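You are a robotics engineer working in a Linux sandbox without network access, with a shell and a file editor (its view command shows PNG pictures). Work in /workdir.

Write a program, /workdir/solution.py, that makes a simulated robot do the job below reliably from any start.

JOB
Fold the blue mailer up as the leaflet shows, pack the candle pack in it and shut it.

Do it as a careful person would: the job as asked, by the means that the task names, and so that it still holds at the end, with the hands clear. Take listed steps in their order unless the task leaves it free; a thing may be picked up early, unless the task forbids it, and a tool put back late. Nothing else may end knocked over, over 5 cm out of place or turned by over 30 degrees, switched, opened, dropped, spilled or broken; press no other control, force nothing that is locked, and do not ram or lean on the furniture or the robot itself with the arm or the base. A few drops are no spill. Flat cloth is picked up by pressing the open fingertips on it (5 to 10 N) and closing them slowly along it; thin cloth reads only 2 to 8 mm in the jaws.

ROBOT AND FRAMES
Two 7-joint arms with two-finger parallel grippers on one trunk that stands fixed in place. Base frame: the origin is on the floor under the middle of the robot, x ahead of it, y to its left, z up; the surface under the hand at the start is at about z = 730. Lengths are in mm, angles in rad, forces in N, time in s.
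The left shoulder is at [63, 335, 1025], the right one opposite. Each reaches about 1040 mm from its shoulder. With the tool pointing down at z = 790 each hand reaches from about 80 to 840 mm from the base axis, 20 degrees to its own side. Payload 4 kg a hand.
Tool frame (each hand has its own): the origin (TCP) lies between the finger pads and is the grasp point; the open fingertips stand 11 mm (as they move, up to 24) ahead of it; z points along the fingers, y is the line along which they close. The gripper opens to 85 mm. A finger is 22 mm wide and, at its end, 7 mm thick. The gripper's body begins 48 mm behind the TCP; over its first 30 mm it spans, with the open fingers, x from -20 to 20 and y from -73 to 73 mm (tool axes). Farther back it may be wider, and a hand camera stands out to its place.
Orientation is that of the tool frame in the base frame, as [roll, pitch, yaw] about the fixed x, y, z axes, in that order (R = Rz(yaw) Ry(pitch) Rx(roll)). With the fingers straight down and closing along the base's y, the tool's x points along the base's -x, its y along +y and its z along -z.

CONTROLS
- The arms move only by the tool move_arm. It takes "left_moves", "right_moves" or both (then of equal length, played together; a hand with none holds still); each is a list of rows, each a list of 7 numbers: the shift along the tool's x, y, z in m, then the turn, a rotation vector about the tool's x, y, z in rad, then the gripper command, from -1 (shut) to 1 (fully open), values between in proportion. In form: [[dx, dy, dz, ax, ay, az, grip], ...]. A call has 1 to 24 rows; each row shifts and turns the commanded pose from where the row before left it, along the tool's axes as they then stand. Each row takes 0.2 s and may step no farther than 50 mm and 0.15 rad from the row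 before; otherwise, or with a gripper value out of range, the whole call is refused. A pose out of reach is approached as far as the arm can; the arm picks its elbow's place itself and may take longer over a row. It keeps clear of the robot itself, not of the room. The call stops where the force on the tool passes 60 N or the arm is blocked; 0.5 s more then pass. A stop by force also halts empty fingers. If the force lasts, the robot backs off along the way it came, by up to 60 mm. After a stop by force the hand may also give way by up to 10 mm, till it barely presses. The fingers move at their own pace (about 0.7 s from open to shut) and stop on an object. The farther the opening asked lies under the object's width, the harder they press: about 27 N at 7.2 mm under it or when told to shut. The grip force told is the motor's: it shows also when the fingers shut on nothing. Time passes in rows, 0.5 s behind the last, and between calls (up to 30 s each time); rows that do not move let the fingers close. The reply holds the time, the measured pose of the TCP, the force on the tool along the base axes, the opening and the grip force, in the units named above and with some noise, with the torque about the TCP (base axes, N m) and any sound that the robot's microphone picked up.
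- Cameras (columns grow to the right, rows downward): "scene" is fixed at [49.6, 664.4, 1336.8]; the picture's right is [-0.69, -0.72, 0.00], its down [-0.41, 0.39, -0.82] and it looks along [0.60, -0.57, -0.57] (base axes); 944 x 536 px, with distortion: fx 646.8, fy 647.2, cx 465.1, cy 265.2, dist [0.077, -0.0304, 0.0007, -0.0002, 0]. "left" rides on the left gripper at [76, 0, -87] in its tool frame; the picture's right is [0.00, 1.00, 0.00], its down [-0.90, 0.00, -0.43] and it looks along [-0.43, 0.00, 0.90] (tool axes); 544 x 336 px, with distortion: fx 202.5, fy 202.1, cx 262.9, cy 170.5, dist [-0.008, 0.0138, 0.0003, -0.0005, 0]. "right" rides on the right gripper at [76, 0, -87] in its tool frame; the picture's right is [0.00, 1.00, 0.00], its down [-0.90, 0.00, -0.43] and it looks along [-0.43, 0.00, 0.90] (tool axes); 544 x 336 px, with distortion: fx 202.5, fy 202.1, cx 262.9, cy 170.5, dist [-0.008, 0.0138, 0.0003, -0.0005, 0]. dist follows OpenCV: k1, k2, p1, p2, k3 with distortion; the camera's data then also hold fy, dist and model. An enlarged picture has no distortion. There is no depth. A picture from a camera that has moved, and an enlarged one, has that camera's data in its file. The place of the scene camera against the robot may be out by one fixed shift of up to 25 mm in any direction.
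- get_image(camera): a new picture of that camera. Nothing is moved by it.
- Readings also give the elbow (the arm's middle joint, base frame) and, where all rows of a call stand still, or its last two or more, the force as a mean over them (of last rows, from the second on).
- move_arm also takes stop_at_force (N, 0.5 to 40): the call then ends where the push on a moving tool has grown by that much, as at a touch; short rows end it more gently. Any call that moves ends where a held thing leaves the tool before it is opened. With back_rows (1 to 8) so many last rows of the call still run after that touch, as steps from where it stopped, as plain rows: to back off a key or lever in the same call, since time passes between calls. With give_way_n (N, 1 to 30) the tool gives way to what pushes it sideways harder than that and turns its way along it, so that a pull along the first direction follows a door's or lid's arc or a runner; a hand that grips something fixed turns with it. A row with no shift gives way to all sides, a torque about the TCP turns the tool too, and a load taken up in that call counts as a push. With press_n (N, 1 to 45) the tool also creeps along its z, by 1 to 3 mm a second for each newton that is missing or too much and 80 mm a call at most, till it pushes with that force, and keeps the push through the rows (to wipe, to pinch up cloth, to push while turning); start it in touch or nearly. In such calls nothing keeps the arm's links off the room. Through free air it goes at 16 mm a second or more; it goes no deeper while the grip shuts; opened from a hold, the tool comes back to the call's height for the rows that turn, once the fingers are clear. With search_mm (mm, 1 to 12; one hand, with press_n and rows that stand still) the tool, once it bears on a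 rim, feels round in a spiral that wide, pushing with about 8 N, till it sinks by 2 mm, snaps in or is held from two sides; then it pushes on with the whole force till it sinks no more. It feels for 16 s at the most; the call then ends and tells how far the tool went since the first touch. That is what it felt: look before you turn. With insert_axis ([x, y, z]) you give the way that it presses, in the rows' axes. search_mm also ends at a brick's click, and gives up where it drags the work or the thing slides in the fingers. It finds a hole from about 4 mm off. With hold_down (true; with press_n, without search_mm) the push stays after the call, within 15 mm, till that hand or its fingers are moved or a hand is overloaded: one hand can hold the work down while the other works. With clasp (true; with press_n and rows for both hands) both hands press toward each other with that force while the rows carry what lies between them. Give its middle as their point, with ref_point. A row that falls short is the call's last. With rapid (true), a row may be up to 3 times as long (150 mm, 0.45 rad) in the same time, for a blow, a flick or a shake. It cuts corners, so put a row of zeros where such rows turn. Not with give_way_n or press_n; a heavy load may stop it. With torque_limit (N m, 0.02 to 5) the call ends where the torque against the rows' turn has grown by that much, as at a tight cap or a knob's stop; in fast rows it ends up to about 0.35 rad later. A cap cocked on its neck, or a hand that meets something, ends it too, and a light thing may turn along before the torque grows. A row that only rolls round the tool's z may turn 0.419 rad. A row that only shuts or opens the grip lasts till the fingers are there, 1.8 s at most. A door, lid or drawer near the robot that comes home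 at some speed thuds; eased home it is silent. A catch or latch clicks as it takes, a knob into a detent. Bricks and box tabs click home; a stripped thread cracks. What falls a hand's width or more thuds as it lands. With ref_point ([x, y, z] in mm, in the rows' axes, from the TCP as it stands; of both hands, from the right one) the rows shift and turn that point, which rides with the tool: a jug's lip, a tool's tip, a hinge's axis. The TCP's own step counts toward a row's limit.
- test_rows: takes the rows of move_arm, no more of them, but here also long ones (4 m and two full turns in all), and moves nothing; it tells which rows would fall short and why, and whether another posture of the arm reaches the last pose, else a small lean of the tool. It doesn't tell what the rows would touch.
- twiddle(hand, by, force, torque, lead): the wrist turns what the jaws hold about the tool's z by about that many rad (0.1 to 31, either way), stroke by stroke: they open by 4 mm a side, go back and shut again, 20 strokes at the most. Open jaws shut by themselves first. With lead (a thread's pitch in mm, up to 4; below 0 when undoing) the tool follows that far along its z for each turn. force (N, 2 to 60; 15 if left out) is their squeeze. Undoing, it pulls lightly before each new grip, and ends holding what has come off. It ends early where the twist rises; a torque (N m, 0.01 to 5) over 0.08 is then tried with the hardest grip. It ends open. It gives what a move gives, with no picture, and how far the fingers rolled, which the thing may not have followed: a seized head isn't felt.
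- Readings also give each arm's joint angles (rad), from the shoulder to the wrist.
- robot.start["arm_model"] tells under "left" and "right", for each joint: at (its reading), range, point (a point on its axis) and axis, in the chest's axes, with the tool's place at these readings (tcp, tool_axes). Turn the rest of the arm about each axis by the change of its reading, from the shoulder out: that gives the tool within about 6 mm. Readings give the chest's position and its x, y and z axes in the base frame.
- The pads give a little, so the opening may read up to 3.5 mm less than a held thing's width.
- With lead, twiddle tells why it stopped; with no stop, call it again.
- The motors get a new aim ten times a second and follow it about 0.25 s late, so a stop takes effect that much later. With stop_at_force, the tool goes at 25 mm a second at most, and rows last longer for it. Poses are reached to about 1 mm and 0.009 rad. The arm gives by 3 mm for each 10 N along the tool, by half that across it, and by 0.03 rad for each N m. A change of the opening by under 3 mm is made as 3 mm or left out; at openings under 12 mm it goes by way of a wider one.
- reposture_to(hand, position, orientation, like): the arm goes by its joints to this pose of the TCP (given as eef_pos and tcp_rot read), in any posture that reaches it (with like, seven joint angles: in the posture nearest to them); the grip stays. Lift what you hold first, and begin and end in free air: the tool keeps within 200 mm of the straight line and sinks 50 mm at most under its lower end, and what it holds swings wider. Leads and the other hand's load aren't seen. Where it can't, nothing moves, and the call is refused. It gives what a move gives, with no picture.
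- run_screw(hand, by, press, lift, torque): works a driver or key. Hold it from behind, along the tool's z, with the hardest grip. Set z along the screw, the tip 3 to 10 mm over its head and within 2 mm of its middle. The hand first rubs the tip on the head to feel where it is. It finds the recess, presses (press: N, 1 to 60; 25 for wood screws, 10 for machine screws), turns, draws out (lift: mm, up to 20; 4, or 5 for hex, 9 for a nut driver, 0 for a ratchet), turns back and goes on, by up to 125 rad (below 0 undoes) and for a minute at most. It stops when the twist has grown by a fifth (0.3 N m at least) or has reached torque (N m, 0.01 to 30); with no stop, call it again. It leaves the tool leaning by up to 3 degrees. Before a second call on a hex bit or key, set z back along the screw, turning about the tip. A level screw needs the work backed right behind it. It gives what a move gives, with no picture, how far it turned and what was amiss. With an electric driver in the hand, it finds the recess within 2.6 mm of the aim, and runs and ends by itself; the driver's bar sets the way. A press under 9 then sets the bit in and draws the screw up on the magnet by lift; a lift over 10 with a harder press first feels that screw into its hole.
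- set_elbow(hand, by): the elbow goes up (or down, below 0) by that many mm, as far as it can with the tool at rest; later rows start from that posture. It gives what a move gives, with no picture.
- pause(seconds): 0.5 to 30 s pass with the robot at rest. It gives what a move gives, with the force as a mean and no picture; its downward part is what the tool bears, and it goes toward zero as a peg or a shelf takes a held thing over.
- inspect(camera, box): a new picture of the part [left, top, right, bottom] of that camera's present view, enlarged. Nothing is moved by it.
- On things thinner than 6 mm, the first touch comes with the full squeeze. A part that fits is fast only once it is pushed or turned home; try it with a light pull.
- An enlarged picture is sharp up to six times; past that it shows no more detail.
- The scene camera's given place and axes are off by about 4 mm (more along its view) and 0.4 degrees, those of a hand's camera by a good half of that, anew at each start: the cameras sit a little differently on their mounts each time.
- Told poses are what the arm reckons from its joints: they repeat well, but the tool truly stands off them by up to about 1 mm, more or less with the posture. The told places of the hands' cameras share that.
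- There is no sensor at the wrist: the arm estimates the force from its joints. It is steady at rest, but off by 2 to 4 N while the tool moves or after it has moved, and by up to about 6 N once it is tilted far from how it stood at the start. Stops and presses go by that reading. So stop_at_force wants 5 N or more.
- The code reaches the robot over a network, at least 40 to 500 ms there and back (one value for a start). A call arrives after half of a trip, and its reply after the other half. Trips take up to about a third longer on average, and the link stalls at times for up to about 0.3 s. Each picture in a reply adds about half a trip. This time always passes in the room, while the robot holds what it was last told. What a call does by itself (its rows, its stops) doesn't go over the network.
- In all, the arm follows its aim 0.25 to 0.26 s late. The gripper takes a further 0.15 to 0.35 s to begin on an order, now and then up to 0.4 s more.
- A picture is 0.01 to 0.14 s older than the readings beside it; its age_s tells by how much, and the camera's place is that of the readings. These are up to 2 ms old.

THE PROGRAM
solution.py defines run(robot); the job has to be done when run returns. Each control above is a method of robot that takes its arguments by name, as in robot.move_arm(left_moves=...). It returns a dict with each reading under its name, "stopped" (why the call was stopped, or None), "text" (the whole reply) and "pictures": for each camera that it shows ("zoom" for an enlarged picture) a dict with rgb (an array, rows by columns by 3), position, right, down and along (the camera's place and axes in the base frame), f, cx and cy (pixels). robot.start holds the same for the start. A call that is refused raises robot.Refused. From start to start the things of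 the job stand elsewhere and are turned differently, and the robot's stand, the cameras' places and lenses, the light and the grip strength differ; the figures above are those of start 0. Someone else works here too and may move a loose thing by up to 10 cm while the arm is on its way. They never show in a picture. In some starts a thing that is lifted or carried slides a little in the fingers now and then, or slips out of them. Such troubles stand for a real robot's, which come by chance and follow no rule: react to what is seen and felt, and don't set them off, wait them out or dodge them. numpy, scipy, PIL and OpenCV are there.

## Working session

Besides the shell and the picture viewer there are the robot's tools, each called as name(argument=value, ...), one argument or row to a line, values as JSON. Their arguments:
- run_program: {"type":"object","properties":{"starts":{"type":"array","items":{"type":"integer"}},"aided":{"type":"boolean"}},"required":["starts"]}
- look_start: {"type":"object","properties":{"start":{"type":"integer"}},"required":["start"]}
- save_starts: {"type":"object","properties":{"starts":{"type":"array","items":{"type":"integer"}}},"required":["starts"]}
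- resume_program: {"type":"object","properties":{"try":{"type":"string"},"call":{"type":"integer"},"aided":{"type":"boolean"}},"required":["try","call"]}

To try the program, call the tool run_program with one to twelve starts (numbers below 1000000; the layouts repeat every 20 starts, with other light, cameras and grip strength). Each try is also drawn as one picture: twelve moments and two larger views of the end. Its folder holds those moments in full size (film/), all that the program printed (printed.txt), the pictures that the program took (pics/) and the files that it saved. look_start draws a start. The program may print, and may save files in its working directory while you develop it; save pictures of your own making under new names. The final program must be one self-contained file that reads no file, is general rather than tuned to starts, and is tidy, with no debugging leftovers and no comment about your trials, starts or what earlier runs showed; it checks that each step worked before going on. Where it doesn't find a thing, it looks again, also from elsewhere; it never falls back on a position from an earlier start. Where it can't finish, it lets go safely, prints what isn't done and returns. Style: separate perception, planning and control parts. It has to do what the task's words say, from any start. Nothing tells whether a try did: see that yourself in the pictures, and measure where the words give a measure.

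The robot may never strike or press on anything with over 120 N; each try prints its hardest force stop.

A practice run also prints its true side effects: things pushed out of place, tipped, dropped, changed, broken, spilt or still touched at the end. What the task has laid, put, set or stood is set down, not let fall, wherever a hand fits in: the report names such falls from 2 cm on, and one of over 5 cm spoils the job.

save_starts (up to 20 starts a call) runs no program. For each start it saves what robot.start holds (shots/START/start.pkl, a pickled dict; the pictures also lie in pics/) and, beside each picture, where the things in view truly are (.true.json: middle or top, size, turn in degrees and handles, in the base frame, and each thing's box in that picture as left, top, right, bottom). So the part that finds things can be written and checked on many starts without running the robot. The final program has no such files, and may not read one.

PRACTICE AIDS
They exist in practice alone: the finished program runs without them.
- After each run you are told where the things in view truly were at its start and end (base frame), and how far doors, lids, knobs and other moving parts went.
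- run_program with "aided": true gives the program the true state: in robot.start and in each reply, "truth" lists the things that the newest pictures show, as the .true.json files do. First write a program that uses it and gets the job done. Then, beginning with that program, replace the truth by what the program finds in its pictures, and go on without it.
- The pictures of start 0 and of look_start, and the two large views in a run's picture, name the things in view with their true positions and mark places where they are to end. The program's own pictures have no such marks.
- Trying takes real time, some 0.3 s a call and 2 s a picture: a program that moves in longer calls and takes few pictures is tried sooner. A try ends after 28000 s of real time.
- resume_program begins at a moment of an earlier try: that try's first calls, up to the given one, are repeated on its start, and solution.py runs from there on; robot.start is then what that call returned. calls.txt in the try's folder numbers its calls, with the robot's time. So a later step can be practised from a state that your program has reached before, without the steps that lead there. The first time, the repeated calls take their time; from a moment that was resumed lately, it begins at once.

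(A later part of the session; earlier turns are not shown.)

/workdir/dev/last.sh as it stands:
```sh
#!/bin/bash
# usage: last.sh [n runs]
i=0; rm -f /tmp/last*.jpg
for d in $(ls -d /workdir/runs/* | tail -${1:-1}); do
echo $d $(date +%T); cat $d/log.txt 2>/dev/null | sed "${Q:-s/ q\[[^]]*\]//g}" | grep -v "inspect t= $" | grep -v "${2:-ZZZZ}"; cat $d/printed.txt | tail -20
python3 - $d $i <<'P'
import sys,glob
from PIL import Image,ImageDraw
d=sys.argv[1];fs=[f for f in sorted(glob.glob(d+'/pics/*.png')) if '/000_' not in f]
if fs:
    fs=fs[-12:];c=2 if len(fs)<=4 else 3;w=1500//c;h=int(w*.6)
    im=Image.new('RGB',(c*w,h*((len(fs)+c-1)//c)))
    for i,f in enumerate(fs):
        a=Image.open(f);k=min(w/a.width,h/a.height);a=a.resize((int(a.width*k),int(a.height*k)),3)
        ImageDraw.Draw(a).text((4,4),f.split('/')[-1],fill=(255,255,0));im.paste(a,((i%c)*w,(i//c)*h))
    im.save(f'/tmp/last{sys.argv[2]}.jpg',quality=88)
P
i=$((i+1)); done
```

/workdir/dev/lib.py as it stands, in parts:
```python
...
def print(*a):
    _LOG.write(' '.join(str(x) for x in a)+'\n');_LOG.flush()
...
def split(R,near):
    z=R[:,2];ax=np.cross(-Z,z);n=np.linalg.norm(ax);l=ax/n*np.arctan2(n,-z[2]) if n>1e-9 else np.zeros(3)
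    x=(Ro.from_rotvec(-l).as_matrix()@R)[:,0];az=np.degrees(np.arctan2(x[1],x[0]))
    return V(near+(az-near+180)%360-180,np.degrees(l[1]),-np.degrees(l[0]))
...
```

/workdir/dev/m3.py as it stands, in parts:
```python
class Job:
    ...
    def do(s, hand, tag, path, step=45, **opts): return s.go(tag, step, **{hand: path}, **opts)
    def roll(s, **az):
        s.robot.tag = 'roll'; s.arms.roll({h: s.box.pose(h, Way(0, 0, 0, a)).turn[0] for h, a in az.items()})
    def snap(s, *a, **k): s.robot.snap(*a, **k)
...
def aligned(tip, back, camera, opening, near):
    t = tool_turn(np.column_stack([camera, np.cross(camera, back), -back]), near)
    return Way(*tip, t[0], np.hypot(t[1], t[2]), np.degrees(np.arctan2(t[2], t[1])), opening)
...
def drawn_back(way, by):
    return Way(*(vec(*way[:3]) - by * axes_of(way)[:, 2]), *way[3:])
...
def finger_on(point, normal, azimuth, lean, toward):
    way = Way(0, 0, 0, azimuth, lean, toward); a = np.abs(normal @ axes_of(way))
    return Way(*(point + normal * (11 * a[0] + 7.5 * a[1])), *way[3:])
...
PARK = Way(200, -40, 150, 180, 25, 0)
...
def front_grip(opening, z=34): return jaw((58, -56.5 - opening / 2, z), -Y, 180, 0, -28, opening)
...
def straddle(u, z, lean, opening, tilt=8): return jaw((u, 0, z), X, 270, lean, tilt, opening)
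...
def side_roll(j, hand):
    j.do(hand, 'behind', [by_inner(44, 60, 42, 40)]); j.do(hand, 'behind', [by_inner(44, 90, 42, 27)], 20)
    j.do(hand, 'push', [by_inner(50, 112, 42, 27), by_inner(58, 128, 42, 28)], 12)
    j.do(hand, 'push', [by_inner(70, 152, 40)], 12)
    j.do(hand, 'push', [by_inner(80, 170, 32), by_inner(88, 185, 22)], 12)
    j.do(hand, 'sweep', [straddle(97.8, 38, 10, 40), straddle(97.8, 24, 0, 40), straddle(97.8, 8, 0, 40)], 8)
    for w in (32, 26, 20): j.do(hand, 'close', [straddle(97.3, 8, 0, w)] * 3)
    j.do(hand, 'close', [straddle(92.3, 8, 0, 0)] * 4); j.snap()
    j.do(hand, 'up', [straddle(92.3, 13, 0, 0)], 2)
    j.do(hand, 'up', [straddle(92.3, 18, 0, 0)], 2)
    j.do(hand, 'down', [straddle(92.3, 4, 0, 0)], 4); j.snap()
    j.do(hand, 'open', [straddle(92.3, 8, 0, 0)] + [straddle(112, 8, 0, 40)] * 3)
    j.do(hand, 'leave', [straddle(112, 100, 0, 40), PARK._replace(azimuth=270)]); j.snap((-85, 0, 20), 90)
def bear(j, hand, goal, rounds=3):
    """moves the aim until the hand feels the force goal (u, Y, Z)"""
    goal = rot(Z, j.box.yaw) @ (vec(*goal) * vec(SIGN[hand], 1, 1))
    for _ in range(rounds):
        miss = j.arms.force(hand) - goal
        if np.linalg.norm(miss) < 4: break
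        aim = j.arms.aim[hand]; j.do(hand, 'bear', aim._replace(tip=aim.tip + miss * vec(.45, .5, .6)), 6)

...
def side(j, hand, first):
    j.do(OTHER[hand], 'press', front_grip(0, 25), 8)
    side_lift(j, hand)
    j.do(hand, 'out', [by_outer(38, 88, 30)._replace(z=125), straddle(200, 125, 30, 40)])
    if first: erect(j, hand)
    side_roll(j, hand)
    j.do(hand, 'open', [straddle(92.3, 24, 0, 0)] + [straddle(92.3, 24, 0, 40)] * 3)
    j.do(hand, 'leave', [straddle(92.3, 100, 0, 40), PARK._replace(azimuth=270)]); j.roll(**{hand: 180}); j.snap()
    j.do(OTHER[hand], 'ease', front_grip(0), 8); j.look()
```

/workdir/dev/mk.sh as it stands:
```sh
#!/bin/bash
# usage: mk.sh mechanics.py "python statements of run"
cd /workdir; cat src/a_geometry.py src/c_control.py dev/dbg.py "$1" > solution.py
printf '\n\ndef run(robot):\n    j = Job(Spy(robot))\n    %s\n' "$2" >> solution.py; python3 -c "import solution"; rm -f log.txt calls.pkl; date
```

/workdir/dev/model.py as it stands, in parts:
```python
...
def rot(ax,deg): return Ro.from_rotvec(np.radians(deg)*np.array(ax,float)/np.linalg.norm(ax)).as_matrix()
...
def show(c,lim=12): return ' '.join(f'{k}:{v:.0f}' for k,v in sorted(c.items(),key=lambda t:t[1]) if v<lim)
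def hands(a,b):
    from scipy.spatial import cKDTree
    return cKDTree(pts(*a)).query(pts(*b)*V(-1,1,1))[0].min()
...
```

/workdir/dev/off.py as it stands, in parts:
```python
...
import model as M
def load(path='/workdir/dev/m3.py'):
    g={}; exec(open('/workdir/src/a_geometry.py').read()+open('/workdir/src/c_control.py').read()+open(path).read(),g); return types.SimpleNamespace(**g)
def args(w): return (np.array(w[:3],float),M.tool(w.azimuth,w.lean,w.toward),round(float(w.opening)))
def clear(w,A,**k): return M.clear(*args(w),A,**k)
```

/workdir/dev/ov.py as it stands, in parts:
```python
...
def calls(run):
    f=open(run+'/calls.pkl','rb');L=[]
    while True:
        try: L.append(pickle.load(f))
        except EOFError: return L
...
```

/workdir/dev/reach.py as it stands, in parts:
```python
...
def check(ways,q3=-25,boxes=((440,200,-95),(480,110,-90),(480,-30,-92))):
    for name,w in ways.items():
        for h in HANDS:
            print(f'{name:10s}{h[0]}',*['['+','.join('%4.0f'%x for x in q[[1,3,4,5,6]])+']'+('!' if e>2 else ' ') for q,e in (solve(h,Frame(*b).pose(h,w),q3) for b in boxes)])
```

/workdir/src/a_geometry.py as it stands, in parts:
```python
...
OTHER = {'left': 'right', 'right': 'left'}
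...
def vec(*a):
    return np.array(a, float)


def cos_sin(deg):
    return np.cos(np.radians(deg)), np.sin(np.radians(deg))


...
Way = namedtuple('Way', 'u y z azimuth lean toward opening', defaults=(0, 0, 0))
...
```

View /tmp/last0.jpg

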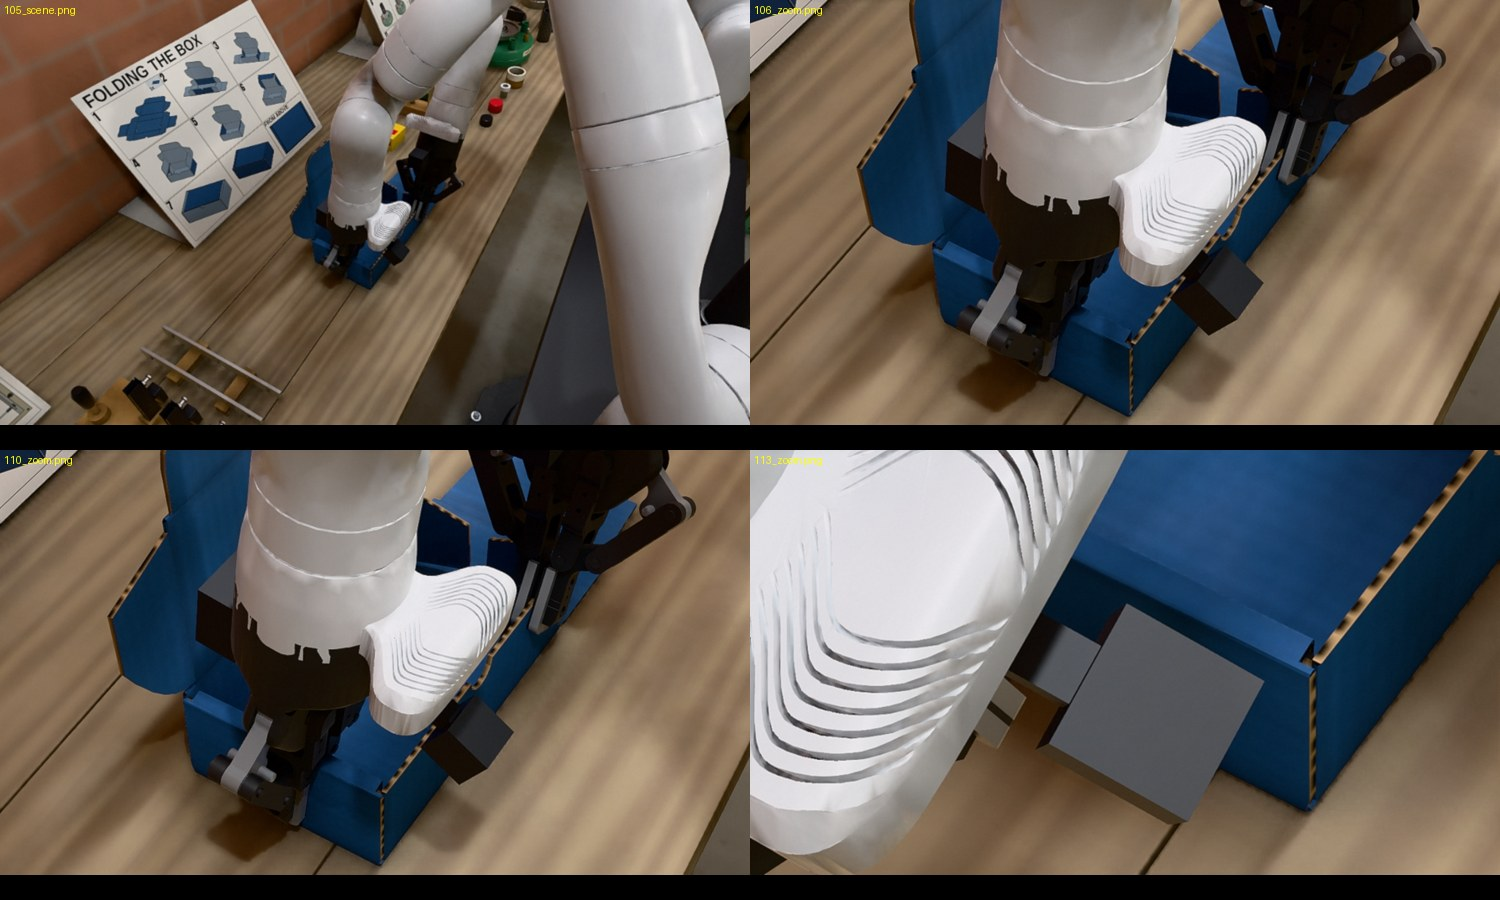

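```bash
cd /workdir && python3 - <<'E'
import pickle
f=open('/workdir/runs/032_start4/calls.pkl','rb')
L=[]
while True:
    try: L.append(pickle.load(f))
    except EOFError: break
ks=set()
for n,kw,r in L:
    ks|=set(r.keys())
    for l in r['text'].split('\n'):
        if any(w in l.lower() for w in ('sound','click','hear','micro','thud')): print(n,r.get('time'),l)
print(sorted(ks))
for t in L[-1][2].get('truth',[]):
    if 'left' in t['name']: print(t)
E
```

```text
['3.38 times; it has an f, cx and cy of its own', '6.81 times; it has an f, cx and cy of its own', 'chest axes', 'chest position', "left joints allow a turn about the tool's z of", 'left_eef_pos', 'left_elbow', 'left_ft_force', 'left_gripper_force', 'left_joint angles', 'left_mean force', 'left_opening', 'left_tcp_rot', 'left_torque', 'right_eef_pos', 'right_elbow', 'right_ft_force', 'right_gripper_force', 'right_joint angles', 'right_mean force', 'right_opening', 'right_tcp_rot', 'right_torque', 'stopped', 'stopped in row 3 (left hand)', 'taken', 'text', 'time', 'truth']
{'name': 'blue mailer left lid wing', 'centre': [556.0, 195.0, 843.0], 'handles': [[558.0, 212.0, 855.0]], 'moves': 'turns', 'axis': [0.05, -0.01, 1.0], 'pivot': [555.0, 175.0, 840.0], 'now': 0.0, 'shut_open': [90.0, 0.0]}
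{'name': 'blue mailer left front ear', 'centre': [461.0, 188.0, 759.0], 'handles': [[480.0, 187.0, 755.0]], 'moves': 'turns', 'axis': [0.01, 0.0, -1.0], 'pivot': [436.0, 189.0, 761.0], 'now': 89.5, 'shut_open': [90.0, 0.0]}
{'name': 'blue mailer left wall top', 'centre': [492.0, 186.0, 788.0], 'moves': 'turns', 'axis': [1.0, -0.05, 0.0], 'pivot': [493.0, 190.0, 787.0], 'now': 75.8, 'shut_open': [90.0, 0.0]}
{'name': 'blue mailer left inner wall', 'centre': [492.0, 183.0, 762.0], 'handles': [[492.0, 182.0, 743.0]], 'moves': 'turns', 'axis': [1.0, -0.05, 0.0], 'pivot': [492.0, 183.0, 789.0], 'now': 103.2, 'shut_open': [90.0, 0.0]}
```

```bash
cd /workdir
python3 - <<'E'
s=open('/workdir/dev/m3.py').read()
a=s.index("    for w in (32, 26, 20)"); b=s.index("def bear(")
s=s[:a]+"""    j.do(hand, 'close', [straddle(97.3, 8, 0, 28)] * 2)
    j.do(hand, 'close', [straddle(92.3, 8, 0, 0)] * 4)
    j.do(hand, 'open', [straddle(92.3, 8, 0, 0)] + [straddle(106, 8, 0, 28)] * 3)
    j.do(hand, 'up', [straddle(106, 72, 0, 28), straddle(86, 72, 0, 0, 0), straddle(86, 64, 0, 0, 0)])
    for z in (56, 52, 48, 44): j.do(hand, 'seat', [straddle(86, z, 0, 0, 0)], 4)
    j.do(hand, 'leave', [straddle(86, 100, 0, 0), PARK._replace(azimuth=270)]); j.snap((-85, 0, 20), 90)
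"""+s[b:]
a=s.index("    j.do(hand, 'open', [straddle(92.3, 24, 0, 0)]"); b=s.index("    j.do(OTHER[hand], 'ease'")
s=s[:a]+"    j.roll(**{hand: 180})\n"+s[b:]
open('/workdir/dev/m3.py','w').write(s)
E
tail -8 dev/m3.py
dev/mk.sh dev/m3.py "j.arms.aim['right'] = j.box.pose('right', front_grip(0, 25)); side_roll(j, 'left'); j.roll(left=180); j.do('right', 'ease', front_grip(0), 8); j.look(); hand_over(j,'left'); side(j,'right',False)"
```

```text
def side(j, hand, first):
    j.do(OTHER[hand], 'press', front_grip(0, 25), 8)
    side_lift(j, hand)
    j.do(hand, 'out', [by_outer(38, 88, 30)._replace(z=125), straddle(200, 125, 30, 40)])
    if first: erect(j, hand)
    side_roll(j, hand)
    j.roll(**{hand: 180})
    j.do(OTHER[hand], 'ease', front_grip(0), 8); j.look()
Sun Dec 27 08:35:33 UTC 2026
```

resume_program(
  try="runs/030_start4",
  call=71,
  aided=true,
)

```text
start 4: the program ran to its end; ended at 286 s after 53 calls; force stops 0; side effects: cb box front is still touched; picture: runs/033_start4/film.png
truly, at the start (base frame, mm): blue mailer middle [478.0, 100.0, 731.0], turned -66.0 degrees; candle pack middle [644.0, -190.0, 748.0], turned -6.0 degrees; blue mailer inside top [482.0, 102.0, 733.0], turned -66.0 degrees; cooker leg middle [510.0, -315.0, 798.0], turned -90.0 degrees; cooker leg middle [555.0, -315.0, 798.0], turned -90.0 degrees; cooker leg middle [600.0, -315.0, 798.0], turned -90.0 degrees; cooker leg middle [645.0, -315.0, 798.0], turned -90.0 degrees; blue mailer right inner wall middle [554.0, -68.0, 731.0], turned to 0.0 degrees (shut 90.0, open 0.0); blue mailer right wall top middle [541.0, -41.0, 731.0], turned to 0.0 degrees (shut 90.0, open 0.0); blue mailer right front ear middle [451.0, -41.0, 731.0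], turned to -0.0 degrees (shut 90.0, open 0.0); blue mailer right outer wall middle [529.0, -13.0, 731.0], turned to -0.0 degrees (shut 90.0, open 0.0); blue mailer left back ear middle [506.0, 241.0, 731.0], turned to 0.0 degrees (shut 90.0, open 0.0); wick knob middle [427.0, -355.0, 739.0], turned 90.0 degrees; blue mailer left outer wall middle [428.0, 213.0, 731.0], turned to -0.0 degrees (shut 90.0, open 0.0); blue mailer back wall middle [555.0, 134.0, 731.0], turned to -0.0 degrees (shut 90.0, open 0.0); blue mailer left wall top middle [416.0, 241.0, 731.0], turned to 0.0 degrees (shut 90.0, open 0.0)
truly, at the end (base frame, mm): blue mailer middle [486.0, 90.0, 733.0], turned -93.0 degrees; candle pack middle [644.0, -190.0, 748.0], turned -6.0 degrees; blue mailer inside top [490.0, 90.0, 734.0], turned -93.0 degrees; blue mailer left front ear middle [459.0, 184.0, 758.0], turned to 89.5 degrees (shut 90.0, open 0.0); blue mailer left wall top middle [489.0, 183.0, 788.0], turned to 87.3 degrees (shut 90.0, open 0.0); blue mailer left inner wall middle [489.0, 179.0, 761.0], turned to 91.9 degrees (shut 90.0, open 0.0); blue mailer left outer wall middle [490.0, 186.0, 760.0], turned to 89.5 degrees (shut 90.0, open 0.0); blue mailer front wall middle [429.0, 93.0, 759.0], turned to 91.1 degrees (shut 90.0, open 0.0); blue mailer left back ear middle [522.0, 181.0, 760.0], turned to 89.5 degrees (shut 90.0, open 0.0); blue mailer left lid wing middle [547.0, 192.0, 845.0], turned to 0.0 degrees (shut 90.0, open 0.0); blue mailer back wall middle [542.0, 87.0, 762.0], turned to 88.1 degrees (shut 90.0, open 0.0); blue mailer lid middle [542.0, 87.0, 844.0], turned to 1.0 degrees (shut 90.0, open 0.0); blue mailer right lid wing middle [537.0, -17.0, 845.0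], turned to -0.0 degrees (shut 90.0, open 0.0); blue mailer right front ear middle [449.0, -6.0, 758.0], turned to 77.0 degrees (shut 90.0, open 0.0); blue mailer right inner wall middle [477.0, -94.0, 733.0], turned to 0.2 degrees (shut 90.0, open 0.0); blue mailer right wall top middle [478.0, -64.0, 733.0], turned to 0.3 degrees (shut 90.0, open 0.0)
truly, parts that move: blue mailer right inner wall turns from 90 (shut) to 0 (open) degrees: 0 at the start, 0 to 0.2 on the way, 0.2 at the end; blue mailer right wall top turns from 90 (shut) to 0 (open) degrees: 0 at the start, 0 to 0.4 on the way, 0.3 at the end; blue mailer right front ear turns from 90 (shut) to 0 (open) degrees: -0 at the start, -0 to 91.3 on the way, 77 at the end; blue mailer right outer wall turns from 90 (shut) to 0 (open) degrees: -0 at the start, -0 to 0.4 on the way, 0.2 at the end; blue mailer left back ear turns from 90 (shut) to 0 (open) degrees: 0 at the start, 0 to 89.7 on the way, 89.5 at the end; blue mailer left outer wall turns from 90 (shut) to 0 (open) degrees: -0 at the start, -0 to 90.1 on the way, 89.5 at the end; blue mailer back wall turns from 90 (shut) to 0 (open) degrees: -0 at the start, -0 to 88.1 on the way, 88.1 at the end; blue mailer left wall top turns from 90 (shut) to 0 (open) degrees: 0 at the start, 0 to 98.8 on the way, 87.3 at the end
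```

```bash
cd /workdir && dev/last.sh 1
```

```text
/workdir/runs/033_start4 08:41:40
   frame [486.7  93.8 -92.7] 
[1] behind t=203.5 L(179,-1,64) F(1,-0,-1) w40.5 -> liw=15 low=43 lwt=36
[2] behind t=204.6 L(159,-1,58) F(3,-1,-1) w40.5 
[3] push t=206.1 L(130,-1,63) F(1,1,-1) w40.5 -> bm=(0,0,1|-0,0) bw=87 lbe=85 lfe=87 liw=17 low=59 lwt=44
[4] push t=207.3 L(108,-1,62) F(3,-2,-0) w40.5 -> bm=(0,0,2|-0,0) bw=86 lbe=87 lfe=88 liw=19 low=72 lwt=51
[5] push t=208.8 L(89,-1,55) F(2,-1,1) w40.5 -> bm=(0,0,1|-0,0) lbe=89 lfe=89 lid=1 liw=24 low=87 lwt=65
[6] sweep t=211.2 L(78,-0,10) F(-0,2,5) w40.8 -> lbe=90 lfe=90 liw=44 low=90 lwt=99
[7] close t=213.6 L(83,-1,9) F(0,-2,-1) w29.1 -> bm=(0,1,2|-0,1) fw=91 liw=59 lwt=98
[8] close t=215.1 L(94,0,13) F(2,-2,6) w9.6 -> bm=(-1,1,1|-0,0) fw=90 liw=109 lwt=71
[9] open t=217.0 L(91,-1,11) F(-0,-1,1) w28.5 -> liw=101 lwt=78
[10] up t=219.0 L(85,-0,65) F(-1,-0,2) -> bm=(-1,1,2|-0,0) liw=100 lwt=79
[11] seat t=220.2 L(85,-1,57) F(1,-2,2) -> bm=(-1,1,1|-0,0) lwt=80
[12] seat t=221.1 L(84,0,55) F(-2,-1,6) heard: click, click -> bw=87 liw=99
[13] seat t=222.0 L(84,0,53) F(-1,-4,9) -> bw=88 liw=98 lwt=81
[14] seat t=222.9 L(83,0,53) F(-1,-6,16) -> liw=92 lwt=87
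[15] leave t=225.6 L(200,-41,150) F(1,0,-0) -> bm=(-1,1,2|-0,0)
[16] get_image t= 
[18] roll t=228.2 L(200,-41,149) F(0,-1,-0) 
[19] ease t=229.4 R(59,-57,39) F(-1,-0,-2) w2.7 -> bm=(2,-1,3|-0,1)
   frame [485.7  91.8 -93. ] (array([ 2.1, -0.9]), np.float64(-0.3))
[20] take t=233.2 L(57,-57,40) F(0,-0,-2) w2.7 -> bm=(0,-1,3|0,1)
[21] give t=235.9 R(202,-42,150) F(1,1,-2) -> bm=(0,-1,2|0,0)
   frame [485.4  92.5 -92.7] (array([-0.7, -0.4]), np.float64(0.3))
[22] press t=237.0 L(57,-56,38) F(4,-2,19) w2.7 -> bm=(0,1,2|-0,0)
[23] to t=238.5 R(217,-1,132) F(2,2,-0) w40.5 
[24] roll t=240.4 R(216,-1,132) F(0,2,-1) w40.5 
[25] tip t=241.9 L(61,-57,44) F(1,-0,-2) w2.7 R(210,-1,56) F(0,0,0) w40.5 -> bm=(-2,-1,2|1,0)
[27] under t=243.6 R(187,-1,25) F(1,-0,-1) w40.5 -> bm=(-2,-1,2|-0,0)
[28] lower t=244.8 L(58,-56,43) F(6,-6,27) w3.3 -> bm=(1,0,2|-0,0) fw=91
[29] raise t=246.2 R(172,-2,58) F(0,1,-1) w40.5 
[30] raise t=248.9 R(78,-1,106) F(0,1,-1) w40.5 -> bm=(1,1,2|-0,0)
[31] crease t=250.8 R(41,-1,87) F(1,2,-0) w40.5 
[32] crease t=252.8 R(39,-1,47) F(1,2,-1) w40.5 
[34] relax t=256.3 R(132,-1,92) F(0,1,-1) w40.5 -> bm=(2,1,2|-0,0)
[35] out t=258.4 R(184,-1,137) F(0,0,-0) w40.5 
[36] behind t=259.6 R(179,-0,65) F(0,-0,1) w40.5 
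[37] behind t=261.4 R(160,-1,58) F(1,-0,-0) w40.5 
[38] push t=263.0 R(131,-0,64) F(1,-1,0) w40.5 
[39] push t=264.1 R(110,-0,62) F(2,-1,0) w40.5 
[40] push t=265.6 R(90,1,56) F(1,-1,-1) w40.5 
[41] sweep t=268.4 R(79,0,11) F(0,1,0) w40.5 -> rfe=89
[42] close t=269.5 R(84,0,11) F(-1,2,-1) w28.5 -> rbe=72 rfe=88
[43] close t=271.1 R(94,0,10) F(1,3,-1) w3.3 -> bm=(2,1,2|-0,1) rbe=70 rfe=91
[44] open t=273.2 R(93,0,10) F(1,1,-1) w27.9 -> bm=(2,1,2|-0,0) rbe=67 rfe=79
[45] up t=274.9 R(87,-0,65) F(0,2,0) -> rfe=77
[46] seat t=276.0 R(88,-1,57) F(1,1,0) 
[47] seat t=276.9 R(87,-0,52) F(0,2,1) 
[48] seat t=278.0 R(87,1,49) F(1,2,-0) 
[49] seat t=278.9 R(87,-0,44) F(1,2,1) 
[50] leave t=281.6 R(200,-40,149) F(0,1,-0) -> bm=(2,1,2|-0,1)
[52] roll t=284.5 R(201,-41,150) F(1,1,-1) 
[53] ease t=285.6 L(57,-56,42) F(1,0,4) w3.3 -> bm=(2,1,3|-0,1)
   frame [485.6  90.1 -92.8] (array([2.3, 0.3]), np.float64(-0.1))
```

```bash
cd /workdir
cat dev/model.py dev/off.py dev/reach.py dev/kin.py
```

```text
import numpy as np, cv2
from scipy.spatial.transform import Rotation as Ro
np.set_printoptions(precision=1,suppress=True,linewidth=160)
def rot(ax,deg): return Ro.from_rotvec(np.radians(deg)*np.array(ax,float)/np.linalg.norm(ax)).as_matrix()
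def V(*a): return np.array(a,float)
X,Y,Z=np.eye(3)
D0=np.diag([-1.,1,-1])
def cs(a): return np.cos(np.radians(a)),np.sin(np.radians(a))
def ahead(w): return 11+np.sqrt(57.5**2-(w/2-5.7)**2)-44
def tool(az,lean=0,lean_az=0):
    c,s=cs(lean_az); return V(az,lean*c,lean*s)
def mat(o): return Ro.from_rotvec(np.radians(V(-o[2],o[1],0))).as_matrix()@rot(Z,o[0]-180)@D0
def sym(p): return p+[(-x,y) for x,y in p[::-1]]
def symy(p): return p+[(x,-y) for x,y in p[::-1]]
P={'base':(None,(0,0),(1,0),sym([(95.6,-56.5),(95.6,56.5)])),
 'fw':('base',(0,-56.5),(0,-1),sym([(93,-111),(93,-56.5)])),
 'bw':('base',(0,56.5),(0,1),sym([(93,56.5),(93,111.6)])),
 'lid':('bw',(0,111.6),(0,1),sym([(88,111.6),(88,221.2)])),
 'tf':('lid',(0,221.2),(0,1),sym([(82.5,221.2),(82.5,255),(66,271)]))}
for n,k in (('l',-1),('r',1)):
    m=lambda p,j=1:[(k*x,j*y) for x,y in p]
    ear=[(92.4,59.5),(145.5,59.5),(145.5,95),(121,108),(92.4,110)]
    P[n+'fe']=('fw',(k*92.4,0),(k,0),m(ear,-1));P[n+'be']=('bw',(k*92.4,0),(k,0),m(ear))
    P[n+'ow']=('base',(k*95.6,0),(k,0),m(symy([(95.6,57),(151,57)])))
    P[n+'wt']=(n+'ow',(k*151,0),(k,0),m(symy([(151,53.5),(157.6,53.5)])))
    P[n+'iw']=(n+'wt',(k*157.6,0),(k,0),m(symy([(157.6,53),(211.5,51)])))
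    P[n+'lw']=('lid',(k*84.6,0),(k,0),m([(84.6,116),(88,116),(108,126),(125,143),(135,163),(135,201),(88,217),(84.6,217)]))
def frames(A):
    F={'base':(np.eye(3),np.zeros(3))}
    for n,(par,h,d,o) in P.items():
        if par:
            R0,t0=F[par];R=rot(np.cross(V(*d,0),Z),A.get(n,0));h=V(*h,1.5);F[n]=(R0@R,R0@(h-R@h)+t0)
    return F
def box(x,y,z,s=6):
    g=[np.linspace(a,b,max(2,int((b-a)/s)+1)) for a,b in (x,y,z)];p=np.stack(np.meshgrid(*g,indexing='ij'),-1)
    m=np.ones(p.shape[:3],bool);m[1:-1,1:-1,1:-1]=0;return p[m]
from functools import lru_cache
@lru_cache(None)
def gripper(w):
    """points in the tool frame, origin between the fingertips"""
    al=np.arctan2(37.76,43.04)-np.arcsin((w/2-4.7)/57.26);c,s=np.cos(al),np.sin(al);R=np.array([[c,-s],[s,c]])
    P1=V(12.7,61.4)+R@V(37.76,43.04);P2=V(30.6,54.9)+R@V(37.6,43.3);P3=V(30.6,54.9)+R@V(31.5,-3.76);tip=P1[1]+45
    out=[box((-11,11),(w/2,w/2+7),(tip-37,tip),3),box((-8,8),(w/2+7,w/2+11),(tip-37,tip-7),5)]
    for a,b,hx in ((V(12.7,61.4),P1,19.5),(P1,P2,13.5),(P2,P3,13.5),(P3,V(30.6,54.9),10)):
        for t in np.linspace(0,1,13):
            q=a+(b-a)*t;out.append(np.array([(x,q[0]+5.5*np.cos(u),q[1]+5.5*np.sin(u)) for x in np.linspace(-hx,hx,4) for u in np.arange(0,6.2,1.57)]))
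    g=np.vstack(out);g=np.vstack([g,g*V(1,-1,1)])
    cyl=np.array([(r*np.cos(u),r*np.sin(u),z) for z,r in [(z,39) for z in range(-20,56,10)]+[(z,45) for z in range(-150,-20,20)] for u in np.arange(0,6.28,.3)])
    g=np.vstack([g,cyl,box((-25,25),(-40,40),(55,75),10),box((68,102),(-14,14),(14,52),9),box((-58,-35),(-15,15),(8,48),9),box((40,76),(-45,45),(-32,0),10)])
    return g-V(0,0,tip)
def pdist(q,poly):
    a=np.array(poly,float);b=np.roll(a,-1,0);e=b-a;d=q[:,None,:2]-a
    t=np.clip((d*e).sum(-1)/(e*e).sum(-1),0,1);D=np.linalg.norm(d-t[...,None]*e,axis=-1).min(1)
    cr=e[:,0]*d[...,1]-e[:,1]*d[...,0];ins=(cr>=0).all(1)|(cr<=0).all(1)
    return np.where(ins,-D,D)
def pts(tip,o,w=0,skip=0):
    g=gripper(w);g=g[g[:,2]<=-skip+1e-6];return np.array(tip,float)+g@mat(o).T
def clear(tip,o,w,A,skip=0,ignore=()):
    """clearance per panel; negative = how deep the gripper reaches through the panel (from its nearest edge)"""
    g=pts(tip,o,w,skip);out={'table':g[:,2].min()}
    for n,(R,t) in frames(A).items():
        if n in ignore: continue
        q=(g-t)@R;h=np.abs(q[:,2]-1.5)-1.5;near=h<max(40,h.min()+1)
        d=pdist(q[near],P[n][3]);h=h[near];out[n]=np.where(d>0,np.hypot(d,np.maximum(h,0)),np.where(h<1.2,np.minimum(h,d),h)).min()
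    return out
def show(c,lim=12): return ' '.join(f'{k}:{v:.0f}' for k,v in sorted(c.items(),key=lambda t:t[1]) if v<lim)
def hands(a,b):
    from scipy.spatial import cKDTree
    return cKDTree(pts(*a)).query(pts(*b)*V(-1,1,1))[0].min()
def contact(tip,o,w,A,n,side=-1):
    """least gap of the gripper over panel n (side -1 = outer face) and where (flat coords)"""
    R,t=frames(A)[n];q=(pts(tip,o,w)-t)@R;ins=pdist(q,P[n][3])<0.5
    if not ins.any(): return 99,V(0,0)
    h=np.where(ins,side*(q[:,2]-1.5)-1.5,999);i=h.argmin();return h[i],q[i,:2]
"""offline access to the mechanics' ways"""
import sys,types,numpy as np
sys.path.insert(0,'/workdir/dev')
import model as M
def load(path='/workdir/dev/m3.py'):
    g={}; exec(open('/workdir/src/a_geometry.py').read()+open('/workdir/src/c_control.py').read()+open(path).read(),g); return types.SimpleNamespace(**g)
def args(w): return (np.array(w[:3],float),M.tool(w.azimuth,w.lean,w.toward),round(float(w.opening)))
def clear(w,A,**k): return M.clear(*args(w),A,**k)
import sys; sys.path.insert(0,'/workdir/dev')
exec(open('/workdir/src/a_geometry.py').read())
import kin
np.set_printoptions(precision=0,suppress=True,linewidth=160)
from scipy.optimize import least_squares
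def solve(h,pose,q3=-25):
    R=tool_axes(pose.turn);p=pose.tip-R[:,2]*tip_ahead(pose.opening)
    az=pose.turn[0];q0=np.radians([0,35,q3,100,0,60,SIGN[h]*az-28])
    def f(q):
        a,b=kin.fk(h,q);return np.r_[a-p,200*Rotation.from_matrix(b@R.T).as_rotvec(),30*(q[2]-q0[2]),.3*(q-q0)]
    r=least_squares(f,q0);return np.degrees(r.x),np.linalg.norm(r.fun[:6])
def check(ways,q3=-25,boxes=((440,200,-95),(480,110,-90),(480,-30,-92))):
    for name,w in ways.items():
        for h in HANDS:
            print(f'{name:10s}{h[0]}',*['['+','.join('%4.0f'%x for x in q[[1,3,4,5,6]])+']'+('!' if e>2 else ' ') for q,e in (solve(h,Frame(*b).pose(h,w),q3) for b in boxes)])
import pickle,numpy as np
from scipy.spatial.transform import Rotation as Ro
from scipy.optimize import least_squares
_st=pickle.load(open('/workdir/shots/0/start.pkl','rb'))
M=_st['arm_model'];CH=np.array([0,0,1025.])
def fk(h,q,pts=False):
    m=M[h];R=np.eye(3);t=np.zeros(3);P=[]
    for i in range(7):
        p=np.array(m['point'][i]);Ri=Ro.from_rotvec(np.array(m['axis'][i])/np.linalg.norm(m['axis'][i])*(q[i]-m['at'][i])).as_matrix()
        P.append(R@p+t+CH);t=t+R@(p-Ri@p);R=R@Ri
    o=(R@np.array(m['tcp'])+t+CH,R@np.array(m['tool_axes']).T)
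    return (*o,np.array(P)) if pts else o
def ik(h,p,R,q0,w=0.3):
    lo,hi=np.array(M[h]['range']).T;q0=np.clip(q0,lo+1e-3,hi-1e-3)
    def f(q):
        a,b=fk(h,q);return np.r_[a-p,200*Ro.from_matrix(b@R.T).as_rotvec(),w*(q-q0)]
    r=least_squares(f,q0,bounds=(lo,hi));return r.x,np.linalg.norm(r.fun[:6])
```

```bash
cd /workdir && cat >> dev/m3.py <<'E'

LID = vec(0, 57.5, 56.6)
def lid_axes(lid): return rot(X, 90 + lid)
def on_wing(lid, wing, opening=0, r=36, s=72, g=8):
    R = lid_axes(lid) @ rot(-Y, wing); c, sn = cos_sin(g)
    return aligned(LID + lid_axes(lid) @ vec(84.6, 0, 0) + R @ vec(r, s, 0), R @ vec(sn, c, 0), R @ vec(-c, sn, 0), opening, 180 - wing)
def on_flap(lid, flap, opening=0, u=30, r=24, g=15):
    R = lid_axes(lid + flap); c, sn = cos_sin(g)
    return aligned(LID + lid_axes(lid) @ vec(u, 109.6, 0) + R @ vec(0, r, 0), R @ vec(sn, c, 0), R @ vec(-c, sn, 0), opening, 180)
E
cat > /tmp/t1.py <<'E'
import sys; sys.path.insert(0,'/workdir/dev')
import off, model as M, reach, numpy as np
g=off.load()
B=dict(fw=90,bw=89,lfe=90,lbe=90,rfe=90,rbe=90,low=90,lwt=90,liw=90,row=90,rwt=90,riw=90)
for tf in (5,20):
  for lid,wing,w in ((0,0,30),(0,45,0),(0,97,0),(30,97,0),(42,97,0),(42,95,24),(50,95,0),(60,95,0)):
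    W=g.on_wing(lid,wing,w); print(tf,lid,wing,np.round(W), M.show(off.clear(W,{**B,'lid':lid,'rlw':wing,'llw':wing,'tf':tf},ignore=('rlw',))), 'hands',round(M.hands(off.args(W),off.args(W))))
reach.check({f'w{l}':g.on_wing(l,97) for l in (0,30,42,50,60)}|{f'f{f}':g.on_flap(-5,f) for f in (0,45,60,75)},boxes=((490,95,-90),(540,30,-90),(560,0,-90),(600,0,-90)))
E
python3 /tmp/t1.py
```

```text
5 0 0 [121.  58. 129. 180.   8.   0.  30.]  hands 70
5 0 45 [110.  32. 129. 135.   8. -45.   0.]  hands 79
5 0 97 [ 80.  22. 129.  83.   8. -97.   0.]  hands 34
5 30 97 [ 80.  -9. 101.  83.  38. -92.   0.]  hands 34
5 42 97 [ 80. -17.  86.  83.  50. -91.   0.]  hands 34
5 42 95 [ 81. -17.  86.  85.  50. -91.  24.]  hands 30
5 50 95 [ 81. -21.  75.  85.  58. -91.   0.] rwt:7 riw:9 row:11 hands 38
5 60 95 [ 81. -23.  62.  85.  68. -91.   0.] riw:-6 rwt:-3 row:2 rfe:3 fw:6 hands 38
20 0 0 [121.  58. 129. 180.   8.   0.  30.]  hands 70
20 0 45 [110.  32. 129. 135.   8. -45.   0.]  hands 79
20 0 97 [ 80.  22. 129.  83.   8. -97.   0.] tf:7 hands 34
20 30 97 [ 80.  -9. 101.  83.  38. -92.   0.] tf:7 hands 34
20 42 97 [ 80. -17.  86.  83.  50. -91.   0.] tf:7 hands 34
20 42 95 [ 81. -17.  86.  85.  50. -91.  24.] tf:8 hands 30
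20 50 95 [ 81. -21.  75.  85.  58. -91.   0.] rwt:7 tf:8 riw:9 row:11 hands 38
20 60 95 [ 81. -23.  62.  85.  68. -91.   0.] riw:-6 rwt:-3 row:2 rfe:3 fw:6 tf:8 hands 38
w0        l [  31, 102,  24,  45, -49]  [  39,  87,  26,  53, -52]  [  43,  80,  26,  57, -53]  [  47,  71,  26,  61, -50] 
w0        r [  42,  81,  27,  58, -66]  [  42,  81,  27,  57, -57]  [  43,  80,  26,  57, -53]  [  47,  71,  26,  61, -50] 
w30       l [  30, 138, 116,  39,-155]  [  35, 124, 102,  39,-140]  [  37, 117,  97,  39,-134]  [  40, 111,  95,  38,-127] 
w30       r [  40, 112,  84,  48,-136]  [  38, 116,  93,  42,-135]  [  37, 117,  97,  39,-134]  [  40, 111,  95,  38,-127] 
w42       l [  45, 148, -51, -69,  -1]  [  44, 133, -58, -60,  12]  [  45, 126, -62, -58,  17]  [  46, 121, -60, -55,  23] 
w42       r [  47, 118, 101,  62,-160]  [  46, 124, -67, -59,  18]  [  45, 126, -62, -58,  17]  [  46, 121, -60, -55,  23] 
w50       l [  60, 151, -51, -92, -14]  [  54, 136, -54, -78,   1]  [  54, 129, -56, -74,   6]  [  54, 125, -53, -70,  12] 
w50       r [  54, 120, -73, -74,   9]  [  54, 127, -61, -74,   7]  [  54, 129, -56, -74,   6]  [  54, 125, -53, -70,  12] 
w60       l [  79, 149, -55,-116, -26]  [  68, 136, -52,-100,  -8]  [  66, 130, -52, -94,  -3]  [  66, 125, -47, -90,   3] 
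w60       r [  65, 119, -70, -90,  -0]  [  66, 127, -58, -93,  -3]  [  66, 130, -52, -94,  -3]  [  66, 125, -47, -90,   3] 
f0        l [  39,  76,  -0,  68,  71]  [  48,  58,   3,  75,  65]  [  53,  48,   4,  79,  63]  [  60,  32,   6,  88,  64] 
f0        r [  49,  56,   4,  72,  52]  [  51,  51,   4,  77,  60]  [  53,  48,   4,  79,  63]  [  60,  32,   6,  88,  64] 
f45       l [  20, 129, -42, -13, 117]  [  27, 116, 105,  16, -33]  [  31, 110,  95,  18, -23]  [  34, 103,  85,  17, -10] 
f45       r [  31, 108,  89,  29, -30]  [  31, 110,  93,  21, -26]  [  31, 110,  95,  18, -23]  [  34, 103,  85,  17, -10] 
f60       l [  29, 142, -24, -50,  98]  [  33, 129, -35, -44, 107]  [  35, 123, -40, -42, 112]  [  38, 117, -39, -38, 116] 
f60       r [  37, 119, -59, -50, 117]  [  36, 122, -46, -44, 114]  [  35, 123, -40, -42, 112]  [  38, 117, -39, -38, 116] 
f75       l [  51, 151, -22, -94,  96]  [  48, 136, -27, -79, 101]  [  48, 130, -30, -74, 104]  [  49, 124, -26, -69, 107] 
f75       r [  49, 124, -48, -77, 105]  [  48, 129, -35, -76, 104]  [  48, 130, -30, -74, 104]  [  49, 124, -26, -69, 107] 
```

```bash
cd /workdir && cat dev/place.py; python3 - <<'E'
import pickle,numpy as np,json,glob
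np.set_printoptions(precision=0,suppress=True,linewidth=160)
L=pickle.load(open('/workdir/dev/layouts.pkl','rb'))
for k in (L if isinstance(L,dict) else range(len(L))): print(k,L[k])
E
```

```text
import json,glob,sys,pickle; sys.path.insert(0,'dev')
from model import *
L={}
for s in range(20):
    T={}
    for f in glob.glob(f'shots/{s}/pics/*.true.json'):
        for t in json.load(open(f))['things']: T.setdefault(t['name'],{})[tuple(t.get('centre',t.get('top')))]=t
    m=list(T['blue mailer'].values())[0];p=list(T['candle pack'].values())[0];leg=sorted(T['cooker leg'])[0]
    L[s]=((*m['centre'][:2],m['yaw']),(*p['centre'][:2],p['yaw']),leg[:2])
pickle.dump(L,open('dev/layouts.pkl','wb'))
rects=[(215,-57,57),(238,-14,14),(160,-111,105)]
def gap(f,pk):
    q=(pk-V(f[0],f[1],0))@rot(Z,f[2]);g=1e9
    for u,a,b in rects:
        g=min(g,np.hypot(np.maximum(abs(q[:,0])-u,0),np.maximum(np.maximum(a-q[:,1],q[:,1]-b),0)).min())
    return g
for s,(m,p,leg) in L.items():
    pk=box((-75,75),(-27.5,27.5),(0,0),5)@rot(Z,p[2]).T+V(p[0],p[1],0);best=[]
    for x in range(400,521,10):
      for y in range(int(m[1])-100,int(m[1])+161,10):
        for yaw in range(-110,-69,5):
            if x>m[0]+140: continue
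            c=((x-490)/40)**2+((y-m[1])/50)**2+((y-60)/100)**2+((yaw+90)/10)**2
            best.append((c,x,y,yaw))
    for c,*f in sorted(best):
        if gap(f,pk)>=15: break
    print(s,V(*m),'->',f,'c %.1f'%c,'rel leg',V(*f[:2])-leg)
0 ((413.0, 125.0, -102.0), (626.0, -89.0, 69.0), (510.0, -215.0))
1 ((354.0, 77.0, -82.0), (544.0, -182.0, 122.0), (410.0, -315.0))
2 ((374.0, -99.0, -76.0), (567.0, -274.0, 18.0), (460.0, -365.0))
3 ((426.0, 18.0, 6.0), (496.0, -152.0, 175.0), (460.0, -315.0))
4 ((478.0, 100.0, -66.0), (644.0, -190.0, -6.0), (510.0, -315.0))
5 ((389.0, 23.0, -71.0), (582.0, -223.0, 134.0), (460.0, -365.0))
6 ((347.0, 83.0, -77.0), (575.0, -123.0, -137.0), (460.0, -265.0))
7 ((472.0, 178.0, -68.0), (704.0, -28.0, -110.0), (560.0, -165.0))
8 ((402.0, 126.0, -71.0), (462.0, -118.0, 15.0), (460.0, -215.0))
9 ((481.0, 173.0, -90.0), (617.0, -75.0, -94.0), (510.0, -215.0))
10 ((415.0, 37.0, -75.0), (632.0, -229.0, -41.0), (510.0, -365.0))
11 ((432.0, 143.0, -58.0), (549.0, -100.0, -3.0), (510.0, -215.0))
12 ((456.0, 127.0, -124.0), (452.0, -130.0, 8.0), (510.0, -215.0))
13 ((381.0, 143.0, -96.0), (489.0, -170.0, 20.0), (460.0, -265.0))
14 ((345.0, 44.0, -81.0), (592.0, -238.0, -79.0), (410.0, -365.0))
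15 ((474.0, 124.0, -74.0), (671.0, -127.0, 112.0), (560.0, -265.0))
16 ((391.0, 165.0, -96.0), (569.0, -129.0, 64.0), (460.0, -265.0))
17 ((427.0, 119.0, -90.0), (581.0, -192.0, 155.0), (460.0, -315.0))
18 ((355.0, 127.0, -79.0), (512.0, -118.0, -110.0), (410.0, -265.0))
19 ((505.0, 204.0, 8.0), (581.0, -12.0, 10.0), (510.0, -215.0))
```

```bash
cd /workdir && cat >> dev/m3.py <<'E'
def on_lid(lid, s=62, u=25, into=0):
    R = lid_axes(lid); return finger_on(LID + R @ vec(u, s, into - 1.5), R @ -Z, 90, 22, 20)
def at_flap(lid, flap, r=40, u=15):
    R = lid_axes(lid + flap); return finger_on(LID + lid_axes(lid) @ vec(u, 109.6, 0) + R @ vec(0, r, -1.5), R @ -Z, 270, 30, -45)
def in_box(y, z, w=52): return Way(0, y, z, 180, 7, -90, w)
E
cat > /tmp/t1.py <<'E'
import sys; sys.path.insert(0,'/workdir/dev')
import off, model as M, reach, numpy as np
g=off.load()
B=dict(fw=90,bw=89,lfe=90,lbe=90,rfe=90,rbe=90,low=90,lwt=90,liw=90,row=90,rwt=90,riw=90)
for y,z,w in ((-30,150,55),(-15,100,55),(-6,60,55),(-5,23,55),(-5,23,66),(-8,60,66),(-20,90,66)):
    print(y,z,w,M.show(off.clear(g.in_box(y,z,w),B)))
for f,lid in ((0,0),(25,-3),(55,-6)):
    for w in (0,30):
        W=g.on_flap(lid,f,w); print('flap',f,np.round(W),M.show(off.clear(W,{**B,'lid':lid,'tf':f})),'hands',round(M.hands(off.args(W),off.args(g.front_grip(0,42)))))
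for lid in (42,50):
    A={**B,'lid':lid,'tf':20,'llw':92,'rlw':92}; W=g.on_lid(lid); print('lid',lid,np.round(W),M.show(off.clear(W,A)),'hands',round(M.hands(off.args(W),off.args(g.on_wing(lid,95)))),round(M.hands(off.args(W),off.args(g.drawn_back(g.on_wing(lid,95,24),60)))))
for lid,f,r in ((50,20,40),(52,45,40),(55,70,40),(58,90,42),(61,105,42),(66,106,34),(72,106,24)):
    A={**B,'lid':lid,'tf':f,'llw':90,'rlw':90}; W=g.at_flap(lid,f,r); print('guide',lid,f,np.round(W),M.show(off.clear(W,A)),'hands',round(M.hands(off.args(W),off.args(g.on_lid(lid)))))
print(np.round(g.on_lid(90)),M.show(off.clear(g.on_lid(90),{**B,'lid':90,'tf':90,'llw':90,'rlw':90})))
reach.check({'lid':g.on_lid(50),'g0':g.at_flap(50,20),'g1':g.at_flap(66,106,34)},boxes=((545,10,-90),(575,84,-90)))
reach.check({'w45':g.on_wing(45,97)},boxes=((545,10,-90),(575,84,-90)))
E
python3 /tmp/t1.py
```

```text
-30 150 55 
-15 100 55 
-6 60 55 lid:9 tf:9 fw:12
-5 23 55 fw:4 lid:7
-5 23 66 fw:2 lid:4
-8 60 66 fw:6 lid:8 tf:11
-20 90 66 
flap 0 [ 30.  58. 190. 180.  15.   0.   0.] tf:-25 hands 97
flap 0 [ 30.  58. 190. 180.  15.   0.  30.] tf:11 hands 86
flap 25 [ 30.  54. 188. 183.  26. -54.   0.] tf:-25 hands 67
flap 25 [ 30.  54. 188. 183.  26. -54.  30.] tf:11 hands 67
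flap 55 [ 30.  51. 181. 187.  51. -70.   0.] tf:-25 hands 31
flap 55 [ 30.  51. 181. 187.  51. -70.  30.] tf:12 hands 31
lid 42 [ 25.  24. 110.  90.  22.  20.   0.] lid:-43 hands 93 108
lid 50 [ 25.  16. 104.  90.  22.  20.   0.] lid:-42 hands 93 108
guide 50 20 [ 15. -60. 151. 270.  30. -45.   0.] tf:-4 hands 65
guide 52 45 [ 15. -69. 126. 270.  30. -45.   0.] tf:-10 hands 74
guide 55 70 [ 15. -69. 102. 270.  30. -45.   0.] tf:-18 hands 66
guide 58 90 [ 15. -66.  84. 270.  30. -45.   0.] tf:-14 hands 62
guide 61 105 [ 15. -60.  72. 270.  30. -45.   0.] tf:-12 hands 58
guide 66 106 [ 15. -59.  69. 270.  30. -45.   0.] tf:-19 fw:10 hands 53
guide 72 106 [ 15. -60.  67. 270.  30. -45.   0.] tf:-24 fw:8 lid:10 hands 50
[25. -4. 62. 90. 22. 20.  0.] lid:-54
lid       l [  50,  75,  -4,  57, -20]  [  51,  72,  -3,  62, -13] 
lid       r [  51,  73,  -3,  58, -22]  [  58,  57,  -1,  64, -28] 
g0        l [  25, 118,  22,  11, 127]  [  25, 118, -11,  12, 170] 
g0        r [  26, 116,  29,  12, 118]  [  33, 103,  35,  19, 109] 
g1        l [  37, 122, -52,  -9, 204]  [  36, 123, -16,  -4, 179] 
g1        r [  37, 120, -62, -10, 211]  [  42, 107,  77,  13,  69] 
w45       l [  48, 131, -59, -66,  10]  [  48, 136, -45, -66,   9] 
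w45       r [  48, 128, -61, -65,  12]  [  51, 113, -69, -62,  24] 
```

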